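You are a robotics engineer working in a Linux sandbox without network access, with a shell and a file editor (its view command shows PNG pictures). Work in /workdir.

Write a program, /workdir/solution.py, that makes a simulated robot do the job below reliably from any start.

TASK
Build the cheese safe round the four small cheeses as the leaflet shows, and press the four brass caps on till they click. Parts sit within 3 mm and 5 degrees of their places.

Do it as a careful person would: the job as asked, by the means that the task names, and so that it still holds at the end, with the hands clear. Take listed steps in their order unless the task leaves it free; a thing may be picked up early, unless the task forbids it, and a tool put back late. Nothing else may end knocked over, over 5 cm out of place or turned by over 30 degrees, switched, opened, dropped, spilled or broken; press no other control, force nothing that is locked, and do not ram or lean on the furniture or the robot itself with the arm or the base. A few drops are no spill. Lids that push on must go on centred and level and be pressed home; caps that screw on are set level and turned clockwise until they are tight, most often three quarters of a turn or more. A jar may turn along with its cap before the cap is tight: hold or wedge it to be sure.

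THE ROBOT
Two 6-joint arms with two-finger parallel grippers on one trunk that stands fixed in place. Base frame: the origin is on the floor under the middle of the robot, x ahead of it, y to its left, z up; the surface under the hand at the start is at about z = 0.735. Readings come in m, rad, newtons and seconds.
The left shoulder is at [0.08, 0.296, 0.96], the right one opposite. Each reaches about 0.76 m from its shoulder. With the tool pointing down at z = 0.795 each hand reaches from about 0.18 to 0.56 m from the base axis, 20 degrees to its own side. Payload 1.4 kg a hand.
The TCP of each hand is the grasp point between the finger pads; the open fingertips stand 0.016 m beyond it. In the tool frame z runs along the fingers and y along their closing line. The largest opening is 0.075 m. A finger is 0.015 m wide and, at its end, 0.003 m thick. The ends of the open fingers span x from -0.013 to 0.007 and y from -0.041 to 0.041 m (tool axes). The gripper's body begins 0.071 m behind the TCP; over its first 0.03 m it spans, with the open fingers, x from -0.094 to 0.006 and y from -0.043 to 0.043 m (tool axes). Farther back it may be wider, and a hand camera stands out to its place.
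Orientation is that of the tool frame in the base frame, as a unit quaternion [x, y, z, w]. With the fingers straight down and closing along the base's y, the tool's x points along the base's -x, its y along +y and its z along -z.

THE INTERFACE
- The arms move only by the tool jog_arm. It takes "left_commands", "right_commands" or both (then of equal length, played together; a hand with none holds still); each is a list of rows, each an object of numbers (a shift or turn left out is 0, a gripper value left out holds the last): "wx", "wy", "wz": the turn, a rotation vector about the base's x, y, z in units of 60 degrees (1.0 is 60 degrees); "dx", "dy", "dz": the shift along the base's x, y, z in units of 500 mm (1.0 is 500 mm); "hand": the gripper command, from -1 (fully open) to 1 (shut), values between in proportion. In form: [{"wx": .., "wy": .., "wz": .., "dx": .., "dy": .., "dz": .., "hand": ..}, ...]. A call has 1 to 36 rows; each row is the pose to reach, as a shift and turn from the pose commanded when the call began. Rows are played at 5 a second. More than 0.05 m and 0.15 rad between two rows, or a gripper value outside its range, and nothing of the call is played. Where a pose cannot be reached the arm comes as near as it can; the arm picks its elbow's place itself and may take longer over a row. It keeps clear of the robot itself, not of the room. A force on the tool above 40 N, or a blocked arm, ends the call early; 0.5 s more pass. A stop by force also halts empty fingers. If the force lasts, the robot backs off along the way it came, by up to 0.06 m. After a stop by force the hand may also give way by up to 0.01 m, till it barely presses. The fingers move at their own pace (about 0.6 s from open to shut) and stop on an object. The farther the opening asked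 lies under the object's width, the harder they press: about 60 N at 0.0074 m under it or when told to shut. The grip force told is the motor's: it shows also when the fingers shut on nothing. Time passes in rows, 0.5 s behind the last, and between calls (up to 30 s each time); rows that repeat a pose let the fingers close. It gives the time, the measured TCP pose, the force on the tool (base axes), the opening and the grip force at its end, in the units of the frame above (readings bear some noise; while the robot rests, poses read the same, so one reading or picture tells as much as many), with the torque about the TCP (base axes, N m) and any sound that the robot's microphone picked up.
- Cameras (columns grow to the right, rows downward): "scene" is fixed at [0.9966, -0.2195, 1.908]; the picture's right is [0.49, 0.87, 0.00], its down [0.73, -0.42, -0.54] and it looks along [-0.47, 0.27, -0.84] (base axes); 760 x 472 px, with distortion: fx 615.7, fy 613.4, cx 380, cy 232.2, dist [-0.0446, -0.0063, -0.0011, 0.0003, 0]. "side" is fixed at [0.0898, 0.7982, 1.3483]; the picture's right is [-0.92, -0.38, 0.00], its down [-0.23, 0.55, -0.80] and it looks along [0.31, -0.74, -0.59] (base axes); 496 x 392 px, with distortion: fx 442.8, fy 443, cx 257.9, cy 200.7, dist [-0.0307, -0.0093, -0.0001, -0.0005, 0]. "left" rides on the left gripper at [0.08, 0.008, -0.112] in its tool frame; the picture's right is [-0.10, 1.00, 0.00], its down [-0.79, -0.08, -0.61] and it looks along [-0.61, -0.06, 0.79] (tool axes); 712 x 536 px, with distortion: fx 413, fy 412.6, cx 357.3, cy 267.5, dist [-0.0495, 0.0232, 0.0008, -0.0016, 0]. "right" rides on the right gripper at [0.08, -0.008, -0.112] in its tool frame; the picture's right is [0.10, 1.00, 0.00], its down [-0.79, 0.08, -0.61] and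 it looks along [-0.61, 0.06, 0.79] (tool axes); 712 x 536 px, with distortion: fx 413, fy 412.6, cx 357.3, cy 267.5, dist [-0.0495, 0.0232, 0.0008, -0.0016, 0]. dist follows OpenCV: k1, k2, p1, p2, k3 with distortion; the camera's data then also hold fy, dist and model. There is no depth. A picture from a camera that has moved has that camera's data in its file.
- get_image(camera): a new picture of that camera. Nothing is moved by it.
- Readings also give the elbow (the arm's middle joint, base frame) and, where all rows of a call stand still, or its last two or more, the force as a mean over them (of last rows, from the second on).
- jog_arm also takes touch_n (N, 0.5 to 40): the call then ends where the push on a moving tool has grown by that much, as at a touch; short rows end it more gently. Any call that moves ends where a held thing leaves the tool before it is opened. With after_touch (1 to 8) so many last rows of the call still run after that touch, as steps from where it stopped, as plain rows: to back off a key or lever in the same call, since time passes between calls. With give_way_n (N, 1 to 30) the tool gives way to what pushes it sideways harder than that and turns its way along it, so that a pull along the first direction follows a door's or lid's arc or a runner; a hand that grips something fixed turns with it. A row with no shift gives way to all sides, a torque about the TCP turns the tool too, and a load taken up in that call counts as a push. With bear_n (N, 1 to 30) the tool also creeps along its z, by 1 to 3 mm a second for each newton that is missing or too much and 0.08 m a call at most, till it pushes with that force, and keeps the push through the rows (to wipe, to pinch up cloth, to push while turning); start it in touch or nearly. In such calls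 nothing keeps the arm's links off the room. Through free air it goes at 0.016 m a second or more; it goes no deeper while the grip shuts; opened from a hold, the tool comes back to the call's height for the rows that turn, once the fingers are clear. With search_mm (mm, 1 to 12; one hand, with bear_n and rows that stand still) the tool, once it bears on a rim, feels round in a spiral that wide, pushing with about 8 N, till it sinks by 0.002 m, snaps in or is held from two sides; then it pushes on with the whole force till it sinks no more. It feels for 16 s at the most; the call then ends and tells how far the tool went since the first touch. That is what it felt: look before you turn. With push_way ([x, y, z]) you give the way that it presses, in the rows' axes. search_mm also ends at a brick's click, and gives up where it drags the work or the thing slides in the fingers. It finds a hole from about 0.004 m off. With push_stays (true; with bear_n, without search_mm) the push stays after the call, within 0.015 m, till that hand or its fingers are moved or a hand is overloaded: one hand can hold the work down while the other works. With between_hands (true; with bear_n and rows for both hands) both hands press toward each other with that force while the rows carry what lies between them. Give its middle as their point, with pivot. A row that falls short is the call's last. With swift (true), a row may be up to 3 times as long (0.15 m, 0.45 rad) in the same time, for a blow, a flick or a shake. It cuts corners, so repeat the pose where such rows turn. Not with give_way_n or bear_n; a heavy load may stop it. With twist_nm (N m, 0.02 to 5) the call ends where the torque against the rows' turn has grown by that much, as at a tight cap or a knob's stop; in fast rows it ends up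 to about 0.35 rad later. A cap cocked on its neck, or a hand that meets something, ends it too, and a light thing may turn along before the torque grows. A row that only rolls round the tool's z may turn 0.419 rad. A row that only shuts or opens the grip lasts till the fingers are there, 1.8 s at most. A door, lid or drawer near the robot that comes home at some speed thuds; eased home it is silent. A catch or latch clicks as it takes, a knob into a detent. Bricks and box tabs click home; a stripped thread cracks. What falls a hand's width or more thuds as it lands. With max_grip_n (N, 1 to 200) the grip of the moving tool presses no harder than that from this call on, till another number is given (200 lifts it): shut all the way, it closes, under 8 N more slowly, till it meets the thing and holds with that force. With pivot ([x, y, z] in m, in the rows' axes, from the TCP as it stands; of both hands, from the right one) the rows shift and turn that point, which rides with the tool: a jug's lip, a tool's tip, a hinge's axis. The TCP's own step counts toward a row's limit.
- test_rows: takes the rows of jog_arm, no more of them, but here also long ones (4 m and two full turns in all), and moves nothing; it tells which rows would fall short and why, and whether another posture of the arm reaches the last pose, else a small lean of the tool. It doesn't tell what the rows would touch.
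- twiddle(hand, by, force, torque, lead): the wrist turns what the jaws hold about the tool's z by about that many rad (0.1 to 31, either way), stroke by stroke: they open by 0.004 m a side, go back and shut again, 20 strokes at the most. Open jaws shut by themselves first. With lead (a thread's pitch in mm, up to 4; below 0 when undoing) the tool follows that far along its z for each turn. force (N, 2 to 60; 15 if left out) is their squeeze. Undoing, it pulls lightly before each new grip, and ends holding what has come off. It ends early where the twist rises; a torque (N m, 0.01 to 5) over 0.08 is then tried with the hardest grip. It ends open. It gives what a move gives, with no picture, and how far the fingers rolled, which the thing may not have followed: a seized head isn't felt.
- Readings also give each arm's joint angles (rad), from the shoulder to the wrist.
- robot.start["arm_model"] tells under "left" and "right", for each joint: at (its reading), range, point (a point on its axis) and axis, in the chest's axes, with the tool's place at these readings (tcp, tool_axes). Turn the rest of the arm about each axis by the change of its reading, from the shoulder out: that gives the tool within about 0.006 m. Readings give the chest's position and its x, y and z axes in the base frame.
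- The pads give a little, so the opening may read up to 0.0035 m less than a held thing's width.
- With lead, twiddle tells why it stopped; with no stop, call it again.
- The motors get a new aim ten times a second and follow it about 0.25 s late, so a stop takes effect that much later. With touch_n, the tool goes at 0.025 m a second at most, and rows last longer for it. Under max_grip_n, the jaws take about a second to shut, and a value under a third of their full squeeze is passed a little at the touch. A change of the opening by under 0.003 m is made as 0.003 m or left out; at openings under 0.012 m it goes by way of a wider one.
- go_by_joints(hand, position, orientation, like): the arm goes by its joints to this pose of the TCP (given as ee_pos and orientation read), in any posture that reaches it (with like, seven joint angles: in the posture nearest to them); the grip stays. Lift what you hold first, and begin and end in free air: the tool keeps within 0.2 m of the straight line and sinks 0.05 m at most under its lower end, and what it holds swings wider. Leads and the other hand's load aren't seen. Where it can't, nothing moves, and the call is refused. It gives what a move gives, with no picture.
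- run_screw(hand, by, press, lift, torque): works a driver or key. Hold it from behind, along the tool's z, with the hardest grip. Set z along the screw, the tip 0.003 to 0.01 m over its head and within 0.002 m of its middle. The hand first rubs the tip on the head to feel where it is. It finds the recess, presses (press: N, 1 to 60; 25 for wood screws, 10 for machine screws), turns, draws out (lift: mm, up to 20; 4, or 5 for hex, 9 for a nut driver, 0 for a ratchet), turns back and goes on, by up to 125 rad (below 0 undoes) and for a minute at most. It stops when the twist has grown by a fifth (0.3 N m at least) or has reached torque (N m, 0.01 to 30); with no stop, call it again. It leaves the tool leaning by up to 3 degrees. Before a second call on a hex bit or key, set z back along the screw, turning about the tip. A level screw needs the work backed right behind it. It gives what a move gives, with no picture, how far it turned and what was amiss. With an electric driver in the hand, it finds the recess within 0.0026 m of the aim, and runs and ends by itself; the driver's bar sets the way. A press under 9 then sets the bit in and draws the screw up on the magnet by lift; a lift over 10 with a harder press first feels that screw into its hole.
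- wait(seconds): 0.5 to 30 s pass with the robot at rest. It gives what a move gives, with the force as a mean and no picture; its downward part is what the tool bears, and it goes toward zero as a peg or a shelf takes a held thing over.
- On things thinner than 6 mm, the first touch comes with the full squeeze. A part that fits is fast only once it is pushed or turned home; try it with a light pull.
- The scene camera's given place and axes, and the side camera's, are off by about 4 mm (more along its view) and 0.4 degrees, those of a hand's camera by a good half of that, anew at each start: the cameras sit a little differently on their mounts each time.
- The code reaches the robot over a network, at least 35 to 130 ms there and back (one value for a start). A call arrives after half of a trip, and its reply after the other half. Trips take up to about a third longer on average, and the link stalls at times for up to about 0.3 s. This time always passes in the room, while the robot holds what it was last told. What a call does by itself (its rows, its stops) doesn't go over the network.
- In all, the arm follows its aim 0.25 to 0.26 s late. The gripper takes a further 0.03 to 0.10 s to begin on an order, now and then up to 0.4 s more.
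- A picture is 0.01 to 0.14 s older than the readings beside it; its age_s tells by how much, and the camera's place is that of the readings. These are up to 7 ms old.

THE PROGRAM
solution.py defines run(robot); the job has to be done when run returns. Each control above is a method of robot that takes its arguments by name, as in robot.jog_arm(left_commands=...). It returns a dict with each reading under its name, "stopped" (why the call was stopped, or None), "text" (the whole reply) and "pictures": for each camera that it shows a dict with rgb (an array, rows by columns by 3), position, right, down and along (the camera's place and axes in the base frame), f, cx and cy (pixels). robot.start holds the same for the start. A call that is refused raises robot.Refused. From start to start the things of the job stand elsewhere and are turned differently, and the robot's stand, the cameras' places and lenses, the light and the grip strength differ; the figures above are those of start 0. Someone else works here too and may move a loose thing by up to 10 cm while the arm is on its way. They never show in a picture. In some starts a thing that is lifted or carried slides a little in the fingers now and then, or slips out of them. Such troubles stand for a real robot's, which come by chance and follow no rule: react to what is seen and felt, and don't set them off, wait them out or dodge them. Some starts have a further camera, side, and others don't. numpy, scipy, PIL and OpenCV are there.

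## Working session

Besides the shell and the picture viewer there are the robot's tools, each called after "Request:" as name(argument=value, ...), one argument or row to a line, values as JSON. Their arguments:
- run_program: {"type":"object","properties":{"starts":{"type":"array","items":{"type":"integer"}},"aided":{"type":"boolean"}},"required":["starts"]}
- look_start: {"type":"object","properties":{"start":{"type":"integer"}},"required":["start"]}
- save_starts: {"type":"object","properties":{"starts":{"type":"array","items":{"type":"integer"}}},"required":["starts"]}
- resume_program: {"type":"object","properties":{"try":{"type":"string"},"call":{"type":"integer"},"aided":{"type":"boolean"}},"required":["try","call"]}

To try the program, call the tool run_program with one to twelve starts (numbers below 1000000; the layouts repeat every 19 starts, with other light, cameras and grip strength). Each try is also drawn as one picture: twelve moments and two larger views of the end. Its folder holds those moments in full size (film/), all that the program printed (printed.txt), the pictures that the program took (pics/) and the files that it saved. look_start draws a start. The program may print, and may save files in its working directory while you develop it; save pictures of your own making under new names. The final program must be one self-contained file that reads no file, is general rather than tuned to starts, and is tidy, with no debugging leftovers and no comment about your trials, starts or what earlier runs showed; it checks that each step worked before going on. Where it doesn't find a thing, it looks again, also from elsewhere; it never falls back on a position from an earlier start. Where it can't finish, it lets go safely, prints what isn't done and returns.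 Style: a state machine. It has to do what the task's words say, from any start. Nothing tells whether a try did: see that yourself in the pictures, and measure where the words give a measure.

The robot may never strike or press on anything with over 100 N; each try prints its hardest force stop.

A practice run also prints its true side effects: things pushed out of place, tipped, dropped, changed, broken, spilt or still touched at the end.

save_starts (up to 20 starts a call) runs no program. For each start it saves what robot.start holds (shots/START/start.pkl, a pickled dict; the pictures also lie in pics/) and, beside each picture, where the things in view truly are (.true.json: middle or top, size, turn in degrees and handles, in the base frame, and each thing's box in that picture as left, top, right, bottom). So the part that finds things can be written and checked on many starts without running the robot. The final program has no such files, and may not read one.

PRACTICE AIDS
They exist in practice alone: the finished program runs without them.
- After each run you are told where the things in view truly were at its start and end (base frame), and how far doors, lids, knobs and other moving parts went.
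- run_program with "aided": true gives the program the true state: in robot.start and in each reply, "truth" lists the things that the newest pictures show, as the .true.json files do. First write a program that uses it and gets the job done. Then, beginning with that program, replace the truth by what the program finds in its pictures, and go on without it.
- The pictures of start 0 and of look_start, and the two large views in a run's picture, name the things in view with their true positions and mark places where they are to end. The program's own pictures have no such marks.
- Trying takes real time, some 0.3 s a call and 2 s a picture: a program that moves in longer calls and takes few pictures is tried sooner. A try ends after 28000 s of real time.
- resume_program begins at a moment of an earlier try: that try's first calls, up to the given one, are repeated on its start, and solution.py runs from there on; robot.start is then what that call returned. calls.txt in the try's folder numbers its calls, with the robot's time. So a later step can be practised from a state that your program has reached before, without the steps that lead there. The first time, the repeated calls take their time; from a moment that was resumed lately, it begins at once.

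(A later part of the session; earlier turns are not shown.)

Request:
run_program(
  starts=[523417],
)

```text
start 523417: the program ran to its end; ended at 1232 s after 684 calls; force stops 0; side effects: none; picture: runs/059_start523417/film.png
truly, at the start (base frame, m): marble base middle [0.496, 0.057, 0.749], turned 69.0 degrees; grooved post middle [0.575, 0.365, 0.815], turned -90.0 degrees; grooved post middle [0.575, 0.313, 0.815], turned -90.0 degrees; grooved post middle [0.575, 0.261, 0.815], turned -90.0 degrees; grooved post middle [0.575, 0.209, 0.815], turned -90.0 degrees; slatted rack middle [0.575, -0.138, 0.759], turned -90.0 degrees; small round cheese middle [0.282, 0.174, 0.753], turned -96.0 degrees; small round cheese middle [0.321, 0.087, 0.756], turned -20.0 degrees; small round cheese middle [0.321, 0.017, 0.756], turned 50.0 degrees; small round cheese middle [0.321, -0.053, 0.756], turned 120.0 degrees; mesh panel middle [0.333, 0.287, 0.794], turned -90.0 degrees; mesh panel middle [0.383, 0.287, 0.794], turned -90.0 degrees; mesh panel middle [0.433, 0.287, 0.794], turned -90.0 degrees; mesh panel middle [0.483, 0.287, 0.794], turned -90.0 degrees; green roof middle [0.402, -0.231, 0.759], turned -12.0 degrees; brass acorn cap middle [0.48, -0.094, 0.744], turned -61.0 degrees
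truly, at the end (base frame, m): marble base middle [0.496, 0.057, 0.749], turned 69.0 degrees; grooved post middle [0.586, 0.098, 0.821], turned -111.0 degrees; grooved post middle [0.405, 0.016, 0.821], turned -111.0 degrees; grooved post middle [0.455, 0.147, 0.821], turned -111.0 degrees; grooved post middle [0.536, -0.034, 0.821], turned -111.0 degrees; slatted rack middle [0.496, 0.057, 0.781], turned -20.0 degrees; small round cheese middle [0.478, 0.096, 0.78], turned 34.0 degrees; small round cheese middle [0.458, 0.039, 0.78], turned 99.0 degrees; small round cheese middle [0.534, 0.076, 0.78], turned 153.0 degrees; small round cheese middle [0.513, 0.02, 0.78], turned 161.0 degrees; mesh panel middle [0.561, 0.032, 0.817], turned -111.0 degrees; mesh panel middle [0.43, 0.081, 0.817], turned -111.0 degrees; mesh panel middle [0.47, -0.009, 0.817], turned -21.0 degrees; mesh panel middle [0.52, 0.122, 0.817], turned -21.0 degrees; green roof middle [0.496, 0.058, 0.897], turned -21.0 degrees; brass acorn cap middle [0.405, 0.016, 0.897], turned -141.0 degrees
The cheese safe is built.
```

```bash
cd /workdir && cat dev/ends.py && python3 dev/ends.py 059 && cat runs/059_start523417/printed.txt | tail -20
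```

```text
import sys,glob,cv2,numpy as np,json
# ends.py PREFIX x,y x,y ... : the safe in the last film frame of each run
runs=sorted(glob.glob('/workdir/runs/%s_*'%sys.argv[1]),key=lambda s:int(s.split('start')[1])); tiles=[]
for d in runs:
    im=cv2.imread(sorted(glob.glob(d+'/film/*.png'))[-1]); b,g,r=[np.log(c.astype(float)+12) for c in cv2.split(im)]
    m=cv2.blur((((g-r)>0.12)&(g>4.7)&(g-b>0)).astype(np.float32),(45,45)); H,W=m.shape
    m[:H//5]=0; m[:,:W//4]=0; m[:,3*W//4:]=0
    y,x=np.unravel_index(m.argmax(),m.shape); h=int(0.115*W); y+=h//5
    t=cv2.resize(np.pad(im,((h,h),(h,h),(0,0)))[y:y+2*h,x:x+2*h],(440,440),interpolation=cv2.INTER_CUBIC)
    cv2.putText(t,d.split('start')[1],(5,22),0,.8,(0,255,255),2); tiles.append(t)
c=3
while len(tiles)%c: tiles.append(tiles[0]*0)
cv2.imwrite('/workdir/v/a.png',np.vstack([np.hstack(tiles[i:i+c]) for i in range(0,len(tiles),c)]))
The cheese safe is built.
```

View /workdir/runs/059_start523417/film.png

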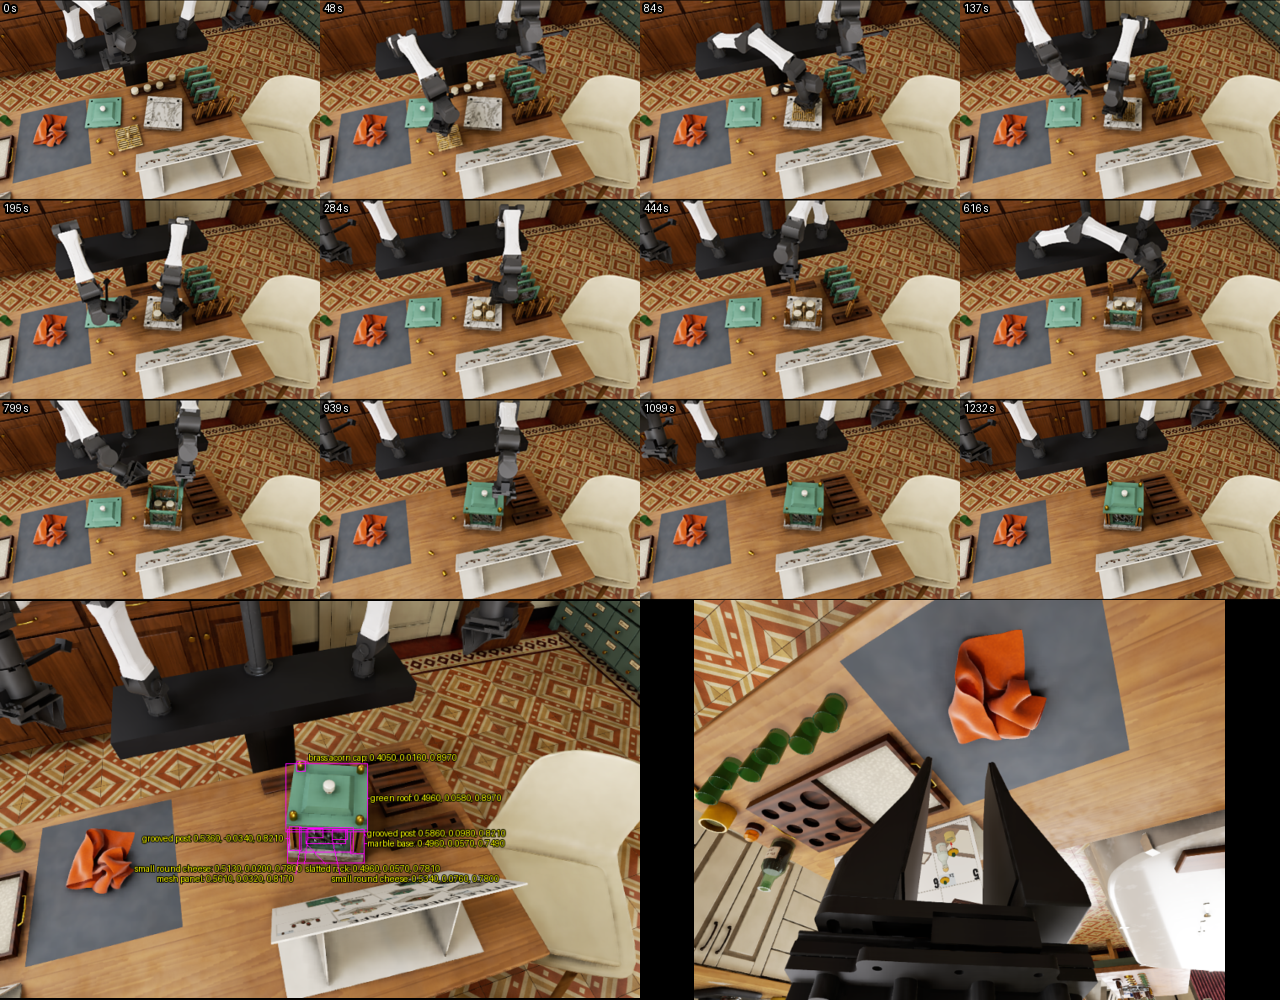

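```bash
cd /workdir && cat src/70_cell.py
```

```text
# ---------------------------------------------------------------- the table as the robot knows it

KIT = {"base": 1, "roof": 1, "holder": 1, "panel": 4, "stand": 1, "post": 4, "leaflet": 1, "rack": 1, "cheese": 4, "cap": 4}
TURNS = {SHAPES["rack"]: (range(0, 180, 30), 8), SHAPES["bare cap"]: (range(0, 360, 45), 16),
         SHAPES["cheese"]: (range(0, 360, 24), 10), SHAPES["shaded cheese"]: (range(0, 180, 20), 9),
         SHAPES["leaflet"]: ((-4, 0, 4), 3)}
LANDMARKS = {"base": 3.0, "roof": 2.0, "panel": 1.0, "rack": 0.8, "post": 0.5}      # how surely each is fitted
PATCHES = spots(np.arange(0.23, 0.84, 0.05), np.arange(-0.5, 0.51, 0.05), TABLE + 0.01)
CHART = np.stack(np.meshgrid(np.arange(120) * 0.01, np.arange(200) * 0.01 - 1, indexing="ij"), -1)


class Thing(Frame):
    def __init__(self, belief, kind):
        super().__init__(belief, np.eye(4), spread(1, 1))
        self.kind, self.shape = kind, SHAPES[kind]
        self.known = self.sure = self.home = False          # found, seen from near by, in its place
        self.glances = 0                                    # spent on it since it was last found
        self.handy = False                                  # will be within reach when its turn comes
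        self.astray = False                                 # it has got away from the hand or from its spot
        self.fallen, self.views = False, []                 # for a post or panel that has got away: the looks for it since
        self.members, self.whole = [], None                 # the parts that stand fast in it, and its shape with them

    @property
    def looks(self):
        return self.whole if self.members else self.shape

    def carry(self, members):
        self.members, self.whole = members, joined(self.shape, [(t.local, t.shape) for t in members])

    @property
    def hand(self):
        return self.parent if isinstance(self.parent, Arm) else None

    @property
    def middle(self):
        return apply(self.T, self.shape.middle)

    def play(self, size):
        """The covariance of a slip by about this many mm: in the fingers if it is held, else where it stands."""
        if self.hand:
            A, cov = adjoint(inv(self.local)), spread(np.array([1, 0.2, 1]) * size, np.array([0.4, 1.5, 0.4]) * size)
        else:
            A = adjoint(inv(self.T) @ pose(None, self.middle))
            cov = spread(size, size) if self.fallen else spread(np.array([1, 1, 0.3]) * size, np.array([0.3, 0.3, 1.5]) * size)
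        return A @ cov @ A.T


class Cell:
    """The robot, its cameras and the things before it."""

    def __init__(self, robot):
        self.robot, self.belief, self.rng = robot, Belief(), np.random.default_rng(0)
        self.arms = {side: Arm(self, side) for side in SIDES}
        self.left, self.right = self.arms.values()
        self.left.other, self.right.other = self.right, self.left
        self.cameras, self.lenses = {}, {}
        self.things = [Thing(self.belief, kind) for kind, count in KIT.items() for _ in range(count)]
        for name, data in robot.start["pictures"].items():
            self.lenses[name] = Picture(name, data)
            if name in SIDES:
                self.cameras[name] = Frame(self.belief, MOUNTS[name], spread(np.array([1.3, 1.3, 3]), 0.22), self.arms[name])
            else:
                self.cameras[name] = Frame(self.belief, self.lenses[name].given, spread(np.array([4, 4, 8]), 0.4))
        self.imagined, self.dropped, self.watched, self.unseen = [], [], [], np.ones(len(PATCHES), bool)
        self.last_loss, self.snaps = PATCHES.mean(0), 0
        self.ground = 0.16 + 3 * np.maximum(CHART[..., 0] - 0.6, 0)

    def call(self, control, **arguments):
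        """Uses a control of the robot, and counts the snaps that it hears."""
        try:
            reply = getattr(self.robot, control)(**arguments)
        except self.robot.Refused as refusal:
            raise Trouble(str(refusal)) from refusal
        self.snaps += any(sound in str(reply.get("heard")) for sound in ("snap", "click"))
        return reply

    def known(self, *kinds):
        return [t for t in self.things if t.known and (not kinds or t.kind in kinds)]

    def obstacles(self, ignore=()):
        gone = {place.kind for place in self.imagined}
        there = [t for t in self.known() if t not in ignore and t.kind not in gone and not t.hand]
        return [(t.T, t.shape) for t in there] + [(place.seats()[0], SHAPES[place.kind]) for place in self.imagined]

    @contextlib.contextmanager
    def when_filled(self, steps):
        """Plans made meanwhile reckon with the safe as it will stand after some steps."""
        self.imagined = sum(steps, [])
        try:
            yield
        finally:
            self.imagined = []

    def chart(self):
        """Sets how low the arms may go. They keep high until the tall things are known, and always away from the kit."""
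        sure = [t for t in self.known() if t.sure]
        kinds = {t.kind for t in sure}
        if {"holder", "stand"} <= kinds:
            away = np.min([np.linalg.norm(CHART - t.middle[:2], axis=-1) - t.shape.radius for t in sure], 0)
            ground = np.maximum(away - 0.1, -0.004) + 3 * np.maximum(CHART[..., 0] - 0.6, 0) * ("leaflet" not in kinds)
            self.ground = np.minimum(self.ground, ground)
        if "leaflet" in kinds:
            self.ground = np.minimum(self.ground, 0.16)

    def floor(self, P):
        i, j = (np.clip((P[..., k] - CHART[0, 0, k]) / 0.01, 0, CHART.shape[k] - 1).astype(int) for k in (0, 1))
        return TABLE + self.ground[i, j]

    def shoot(self, camera):
        return Picture(camera, self.call("get_image", camera=camera)["pictures"][camera])

    def blockers(self, but=None, postures=None):
        """All that may hide a thing from a camera: (pose, shape) pairs."""
        found = [(t.T, t.shape) for t in self.known() if not but or t not in (but, *but.members)]
        for arm in self.arms.values():
            F = arm.frames((postures or {}).get(arm, arm.q))
            found += [(F[-1], hand_shape(round(arm.opening / MM)))] + [(F[k], shape) for k, shape in LIMBS]
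        return found

    def sight(self, picture, camera_pose, shape, blockers):
        """A function that tells which edges of a shape the picture shows, at a pose in the camera's axes."""
        others = [(inv(T) @ camera_pose, other) for T, other in blockers]

        def visible(T):
            E = shape.seen_from(inv(T)[:3, 3])
            P = apply(T, E[:, AT])
            shown = picture.shows(P)
            return E[shown][~hidden(others, P[shown])]
        return visible

    def see_fingers(self, picture):
        """Learns from the fingers' outline how a hand's camera sits on it."""
        arm, camera = self.arms[picture.camera], self.cameras[picture.camera]
        edges = hand_shape(round(arm.opening / MM, 1)).edges
        fit = Fit(picture, lambda T: edges, inv(camera.local), self.belief.doubt(camera, arm), self.rng)
        if fit.share > 0.6:
            self.belief.learn(camera, arm, fit.information * 0.5, fit.evidence * 0.5)
        return fit

    def match(self, picture, thing, slips=()):
        camera = self.cameras[picture.camera]
        visible = self.sight(picture, camera.T, thing.looks, self.blockers(thing))
        return Fit(picture, visible, self.belief.relative(camera, thing)[0], self.belief.doubt(camera, thing, slips),
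                   self.rng, thing.shape.rough)

    def allows(self, picture, thing, T):
        """Whether a thing may be at T in the camera's axes. By its outline alone, an empty ring would pass for a cheese."""
        if thing.kind != "cheese" or thing.hand:
            return True
        others = [(inv(other) @ self.cameras[picture.camera].T, shape) for other, shape in self.blockers(thing)]
        return bool(unevenness(picture, apply(T, thing.shape.middle), others)[0] < 1)

    def in_view(self, picture, thing):
        """The share of a thing's edges that the picture should show."""
        camera = self.cameras[picture.camera]
        T = self.belief.relative(camera, thing)[0]
        if not picture.shows(apply(T, thing.looks.balls[::7, :3])).any():
            return 0.0
        shown = self.sight(picture, camera.T, thing.looks, self.blockers(thing))(T)
        return len(shown) / np.clip(len(thing.looks.seen_from(inv(T)[:3, 3])), 1, 300) * (len(shown) >= 14)

    def look(self, camera, *wanted):
        return self.study(self.shoot(camera), *wanted)

    def study(self, picture, *wanted):
        """Learns from a few landmarks and the wanted things in a picture. Tells for each in sight whether it was found."""
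        eye, members = self.cameras[picture.camera], [m for t in self.things for m in t.members]
        shares = {t: self.in_view(picture, t) for t in self.known() if t in wanted or t.kind in LANDMARKS and t not in members}
        worth = {t: share * LANDMARKS.get(t.kind, 0.2) / max(0.2, np.linalg.norm(t.T[:3, 3] - eye.T[:3, 3]))
                 for t, share in shares.items() if share > (0.15 if t in wanted else 0.25)}
        seen, arm = {}, eye.parent
        for k, t in enumerate(sorted(worth, key=worth.get, reverse=True)):
            if k < 4 or t in wanted:
                first = arm and t.kind in ("base", "roof") and not t.hand and not any(seen.values()) and shares[t] > 0.25
                seen[t] = self.see(picture, t, 0.62, [arm.wobble(3), arm.wobble(9)] if first else [])
        for t in wanted:
            if seen.get(t) is False and t.kind != "base":
                seen[t] = self.see(picture, t, 0.55, self.excuses(t, arm))
        self.watched = [t for t in wanted if seen.get(t) and t.hand not in (None, arm)]
        return seen

    def excuses(self, thing, arm):
        """The slips that may be why the camera on an arm doesn't find a thing where it should be."""
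        slips = [(thing, thing.play(size)) for size in ((2, 6, 14) if thing.hand and thing.kind in LANDMARKS else (2, 6))]
        if not thing.hand:
            return [] if thing.home else slips
        if thing.hand is not arm:
            return [thing.hand.wobble(3)] + slips
        return [] if thing in self.watched else slips

    def see(self, picture, thing, least, slips=()):
        """Fits one thing and learns from it. One of some slips is believed if it fits much better with that."""
        def merit(fit):
            return fit.share * (fit.surprise < 30) * self.allows(picture, thing, fit.T)

        fit, (node, more) = self.match(picture, thing), (thing, 0)
        for slip in slips:
            other = self.match(picture, thing, [slip]) if merit(fit) < 0.8 else fit
            if merit(other) > max(0.66, merit(fit) + 0.12):
                fit, (node, more) = other, slip
        if merit(fit) > least:
            node.loosen(more)
            self.belief.learn(self.cameras[picture.camera], thing, fit.information, fit.evidence)
        return bool(merit(fit) > least)

    def best_pose(self, picture, clue, seed, blockers):
        """Fits a shape near a seed, in all the turns that colours don't tell apart. Gives the best fit's merit and pose.
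        A lying cap is tried once more from that pose, as its two ends look much alike."""
        eye, shape, cap = self.cameras[picture.camera].T, clue.shape, clue.shape is SHAPES["bare cap"]
        visible, (turns, yaw) = self.sight(picture, eye, shape, blockers), TURNS.get(shape, ((0,), 5))

        def tried(T, turn, sideways, yaw):
            middle = apply(T, shape.middle)
            T = pose(rz(turn * DEG), middle) @ moved(T, -middle)
            fit = Fit(picture, visible, inv(eye) @ T, clue.doubt(T, sideways, yaw), self.rng, shape.rough)
            if fit.count <= 0.4 * len(shape.seen_from(inv(fit.T)[:3, 3])):
                return 0.0, T
            return fit.share - 0.1 * fit.misfit + (0.25 * hollowness(picture, fit.T) if cap else 0), eye @ fit.T

        if shape in (SHAPES["bare cap"], SHAPES["cheese"], SHAPES["shaded cheese"]) and lean(seed) < 0.5:
            turns, yaw = (0,), 0.1
        fits = [tried(seed, turn, 0.8 * clue.step / MM, yaw) for turn in turns]
        merit, T = max(fits, key=lambda fit: fit[0])
        if cap and lean(seed) > 1 and merit > 0.5:
            fits += [tried(T, turn, 1.2, 8) for turn in (0, 90, 180, 270)]
        return max(fits, key=lambda fit: fit[0])

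    def near(self, picture, thing):
        return np.linalg.norm(thing.middle - self.cameras[picture.camera].T[:3, 3]) < 0.4 + 1.2 * thing.shape.radius

    def seek(self, picture, kind, former):
        """Looks all over a picture, and at some former poses, for the missing things of a kind. Takes in what it finds."""
        missing = [t for t in self.things if t.kind == kind and not t.known]
        if not missing or kind not in CLUES:
            return
        eye, blockers, found = self.cameras[picture.camera].T, self.blockers(), []
        missing.sort(key=lambda t: not t.astray)
        for clue in (clue for clue in CLUES[kind] if missing[0].astray or not clue.rare):
            seeds = clue.seeds(picture, eye, blockers)
            seeds += [(0.8, T) for T in former if abs(lean(T) - lean(clue.rest)) < 0.3]
            if kind == "cap":
                seeds = [(score - clutter(picture, eye, apply(T, clue.shape.middle)), T) for score, T in seeds]
            for score, seed in sorted(seeds, key=lambda seed: -seed[0])[:len(missing) + len(former) + 3]:
                merit, T = self.best_pose(picture, clue, seed, blockers)
                if merit > 0.55 and merit + 0.5 * score > clue.worth and self.allows(picture, missing[0], inv(eye) @ T):
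                    found.append((merit + 0.5 * score, T, clue))
        for merit, T, clue in sorted(found, key=lambda entry: -entry[0]):
            core = apply(T, clue.shape.middle + 0.7 * (clue.shape.balls[:, :3] - clue.shape.middle))
            decoy = self.guesses_at(kind, apply(T, clue.shape.middle), 0.02) > (5 if picture.camera in SIDES else 0)
            if missing and not decoy and clearance(np.c_[core, 0 * core[:, 0]][None], self.obstacles())[0] > 0:
                self.take_in(picture, missing.pop(0), clue, T)
                note("  found", kind, apply(T, clue.shape.middle), round(merit, 2))

    def guesses_at(self, kind, spot, within):
        """How often a thing of this kind has been guessed at a spot, and dropped."""
        return sum(k == kind and np.linalg.norm(spot - other) < within for k, other in self.dropped)

    def take_in(self, picture, thing, clue, T):
        """Enters a thing that has been found. A cap, being small, and a cheese that may have tumbled have to be found twice."""
        eye = self.cameras[picture.camera]
        thing.reset(T, clue.doubt(T, 15, 12))
        visible = self.sight(picture, eye.T, clue.shape, self.blockers())
        fit = Fit(picture, visible, inv(eye.T) @ T, clue.doubt(T, 2, 2), self.rng, clue.shape.rough)
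        if fit.count:
            self.belief.learn(eye, thing, fit.information, fit.evidence)
        thing.shape, thing.known, thing.sure, thing.glances = clue.shape, True, False, 0
        plain = self.near(picture, thing) and fit.share > 0.7 and self.in_view(picture, thing) > 0.6
        twice = thing.kind == "cap" or thing.kind == "cheese" and thing.astray
        if thing.kind == "leaflet" or plain and (not twice or self.guesses_at(thing.kind, thing.middle, 0.008)):
            self.confirm(thing)

    def confirm(self, thing):
        """A thing has been seen from near by. The parts that stand in it now count one by one."""
        thing.shape, thing.sure, thing.glances = thing.shape if thing.kind == "cheese" else SHAPES[thing.kind], True, 0
        kind, poses = ROWS.get(thing.kind, (None, ()))
        for part, local in zip((t for t in self.things if t.kind == kind), poses):
            part.reset(local, spread(np.array([0.7, 0.7, 0.4]), 0.6), thing)
            part.known = part.sure = True

    def lose(self, thing):
        thing.known = thing.sure = thing.handy = False
        thing.fallen, thing.views, thing.glances = thing.kind in FALLEN, [], 0

    def suspect(self, spot):
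        """Begins a search anew, from a spot outwards."""
        self.unseen[:], self.last_loss = True, spot

    def misplace(self, thing):
        """A part has got away from where it was."""
        self.lose(thing)
        self.suspect(thing.middle)
        thing.astray = True
        for other in self.known(*FALLEN) if thing.fallen else ():
            if not other.home and np.linalg.norm(other.middle - thing.middle) < 0.2:
                other.loosen(spread(1, np.array([3, 3, 1])))

    def hunt(self, thing, haunts):
        """Looks from a new side at where a post or panel got away.
        Seeks it in the last few such views: anywhere near, and at some likely poses."""
        clue, spot, thing.glances = FALLEN[thing.kind], np.r_[thing.middle[:2], TABLE + 0.04], thing.glances + 1
        picture = self.glance(spot, shun=[eye[:3, 3] for _, eye, _ in thing.views])
        if picture:
            view = picture, self.cameras[picture.camera].T, {arm: arm.q for arm in self.arms.values()}
            thing.views = thing.views[-4:] + [view]
        if len(thing.views) < 3:
            return
        unlike = [SHAPES[kind] for kind in ("base", *ROWS, *FALLEN) if kind != thing.kind]
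        scenes = [(picture, eye, self.blockers(None, postures)) for picture, eye, postures in thing.views]
        views = [(picture, eye, unexplained(picture, eye, [(T, s.painted or s.solids) for T, s in blockers if s not in unlike]))
                 for picture, eye, blockers in scenes]

        def merit(T):
            fits = [Fit(picture, self.sight(picture, eye, clue.shape, blockers), inv(eye) @ T, clue.doubt(T, 3, 3), self.rng)
                    for picture, eye, blockers in scenes]
            return sum(fit.count * fit.share for fit in fits) / (sum(fit.count for fit in fits) + 40)

        poses = [clue.turned(T, R) for T in clue.guesses(views, spot, self.obstacles(), self.rng) for R in clue.turns]
        rated = [(merit(T), T) for T in poses] + [(merit(T) + 0.04, T) for T in (thing.T, *haunts)]
        best, T = max(rated, key=lambda entry: entry[0])
        note("hunt", round(best, 2), apply(T, clue.shape.middle), round(lean(T) / DEG))
        if best > 0.72 - 0.02 * thing.glances:
            if thing.kind == "panel":       # its foot and its top look alike; it has come down on its foot
                T = min(T, clue.turned(T, rx(np.pi)), key=lambda T: np.linalg.norm((T[:3, 3] - spot)[:2]) + 2 * T[2, 3])
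            T = max(T @ about_z(4 if thing.kind == "post" else 2), key=lambda T: T[2, :3] @ clue.rest[2, :3])
            thing.reset(T, clue.doubt(T, 4, 3))
            thing.known, thing.views = True, []
            self.confirm(thing)
            self.glance(thing.middle, thing)

    def follow(self, base):
        """The fixed camera looks whether the safe has been shifted, and finds it again."""
        picture, eye = self.shoot("scene"), self.cameras["scene"].T
        if self.in_view(picture, base) < 0.3 or self.see(picture, base, 0.6):
            return False
        visible, doubt = self.sight(picture, eye, base.looks, self.blockers(base)), CLUES["base"][0].doubt(base.T, 18, 12)
        ways = np.arange(-2, 3) * 0.04
        fits = [Fit(picture, visible, inv(eye) @ moved(base.T, way), doubt, self.rng) for way in spots(ways, ways, 0)]
        best = max(fits, key=lambda fit: fit.share * (fit.count > 60))
        if best.share * (best.count > 60) < 0.68 or apart(base.T, eye @ best.T)[0] < 0.008:
            return False
        base.local = eye @ best.T
        base.loosen(CLUES["base"][0].doubt(base.T, 5, 3))
        self.see(picture, base, 0.6)
        return True

    def check(self, thing):
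        """Looks closely at a thing that is only guessed. What no close look confirms is dropped."""
        thing.glances += 1
        self.glance(thing.middle, thing)
        if thing.known and not thing.sure and thing.glances > 3:
            self.dropped += [(thing.kind, thing.middle)] * 3
            self.lose(thing)

    def scan(self, picture, *wanted):
        """Takes stock in a picture: checks what was only seen from afar, and seeks what is missing."""
        eye = self.cameras[picture.camera]
        guessed = [t for t in self.known() if not t.sure and self.near(picture, t) and self.in_view(picture, t) > 0.6]
        seen = self.study(picture, *{t: 0 for t in (*guessed, *wanted) if t.kind not in ("rack", "cheese", "cap")})
        if np.trace(self.belief.doubt(None, eye)[3:, 3:]) > (1.5 * DEG) ** 2 and self.known("base"):
            return
        for thing in guessed:
            if seen.get(thing) and thing.kind != "rack":
                self.confirm(thing)
            else:
                self.lose(thing)
                self.dropped.append((thing.kind, thing.middle))
                note("  again", thing.kind, thing.middle)
        former = [t.T for t in guessed if t.kind == "cap"]
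        for kind in KIT:
            self.seek(picture, kind, former if kind == "cap" else [])
        if picture.camera in SIDES:
            self.unseen &= ~self.in_sight(self.arms[picture.camera], self.arms[picture.camera].q, PATCHES)
        self.chart()

    def in_sight(self, arm, q, P, but=None):
        """Which points a hand's camera sees well from a posture."""
        eye = arm.frames(q)[-1] @ self.cameras[arm.side].local
        P = apply(inv(eye), P)
        good = self.lenses[arm.side].shows(P, 25) & (np.linalg.norm(P, axis=1) < 0.4 + (1.2 * but.shape.radius if but else 0.1))
        good[good] = ~hidden([(inv(T) @ eye, shape) for T, shape in self.blockers(but, {arm: q})], P[good])
        return good

    def glance(self, spot, thing=None, arms=None, shun=()):
        """Brings an empty hand to where its camera sees a spot, or a thing there, and most of what else is in doubt.
        It keeps away from the places to shun. Gives the picture, if there was a way."""
        guessed = [t for t in self.known() if not t.sure]
        others = np.vstack([PATCHES[self.unseen], *(t.middle + UP * t.shape.radius for t in guessed)])
        worth = np.r_[np.full(self.unseen.sum(), 0.01), np.full(len(guessed), 0.15)]
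        own = apply(thing.T, thing.shape.balls[::1 + len(thing.shape.balls) // 40, :3]) if thing else spot + hoop(40, 0) * MM
        marks = [(t.T[:3, 3] + 0.08 * np.c_[CORNERS, (0.3,) * 4], t) for t in self.known("base", "roof") if t is not thing]
        views, steep = [], bool(thing and thing.astray and thing.kind == "cheese")      # from above it is plain how it lies
        for arm in arms or [arm for arm in self.arms.values() if not arm.held]:
            for q in self.vantages(arm, spot, (0.3, 0.36) if thing is None or thing.shape.radius < 0.1 else (0.36, 0.46))[:40]:
                merit = 4 * self.in_sight(arm, q, own, thing).mean() + self.in_sight(arm, q, others) @ worth
                merit += 0.5 * max((self.in_sight(arm, q, *mark).mean() for mark in marks), default=0) - arm.stride(arm.q, q)
                eye = apply(arm.frames(q)[-1], MOUNTS[arm.side][:3, 3])
                merit += 12 * min((np.linalg.norm(eye - p) for p in shun), default=0) + 5 * steep * unit(eye - spot)[2]
                views.append((merit, arm, q))
        for _, arm, q in sorted(views, key=lambda view: -view[0])[:4]:
            try:
                arm.travel(q)
            except NoWay:
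                continue
            picture = self.shoot(arm.side)
            self.scan(picture, *[thing] * bool(thing and thing.fallen))
            return picture
        return None

    def vantages(self, arm, spot, ranges=(0.2, 0.25, 0.32, 0.42)):
        """Free postures from which a hand's camera sees a spot just past the fingertips; the nearer ones first."""
        way, slope, far, roll = (a.ravel() for a in np.meshgrid(np.arange(0, 360, 20) * DEG, np.arange(15, 80, 15) * DEG,
                                                                ranges, np.arange(-80, 81, 40) * DEG))
        R = rz(way) @ ry(slope) @ np.array([[0, 0, 1.0], [1, 0, 0], [0, 1, 0]]) @ rz(roll)
        eyes = spot - R[:, :, 2] * far[:, None]
        q, spare = arm.joints_for(pose(R @ rx(-15 * DEG), eyes) @ inv(self.cameras[arm.side].local), 1)
        order = [k for k in np.argsort(far + self.rng.uniform(0, 0.15, len(far))) if spare[k] > 0.12][:260]
        return q[order][arm.room(q[order], WIDEST) > 0.03] if order else q[:0]

    def information(self, arm, q, thing, origin):
        """What a hand's camera would tell of a thing from a posture, in the axes of a pose."""
        eye, lens = arm.frames(q)[-1] @ self.cameras[arm.side].local, self.lenses[arm.side]
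        T = inv(eye) @ thing.T
        edges = self.sight(lens, eye, thing.looks, self.blockers(thing, {arm: q}))(T)
        if len(edges) < 14:
            return np.zeros((6, 6))
        slope = Outline(lens, edges, T).slope @ adjoint(inv(thing.T) @ origin)
        return slope.T @ slope / (0.5 + len(edges) / 100)

    def watch(self, arm, thing, carrier, spot, anew=False):
        """Brings an empty hand to where its camera best tells how a thing lies to its carrier, at a spot."""
        origin = pose(None, spot)
        A = adjoint(inv(origin) @ thing.T)
        prior = np.linalg.inv(9 * A @ self.belief.doubt(carrier, thing) @ A.T + spread(0.7, 0.7))
        scale = np.array([1, 1, 0.3, 0.03, 0.03, 0.06]) ** 2

        def doubt_after(q):
            own = self.information(arm, q, thing, origin)
            rest = self.information(arm, q, carrier, origin) + np.linalg.inv(spread(3, 0.7))
            after = np.linalg.inv(prior + own @ np.linalg.solve(own + rest, rest))
            return np.sqrt(np.diag(after) @ scale) + 0.1 * MM * arm.stride(arm.q, q) * (-1 if anew else 1)

        stay = [arm.q] if arm.room(arm.q[None])[0] > 0.025 and not anew else []
        for q in sorted(stay + list(self.vantages(arm, spot)[:36]), key=doubt_after)[:3]:
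            try:
                if arm.stride(arm.q, q) > 0:
                    arm.travel(q, False)
                return True
            except NoWay:
                continue
        return False
```

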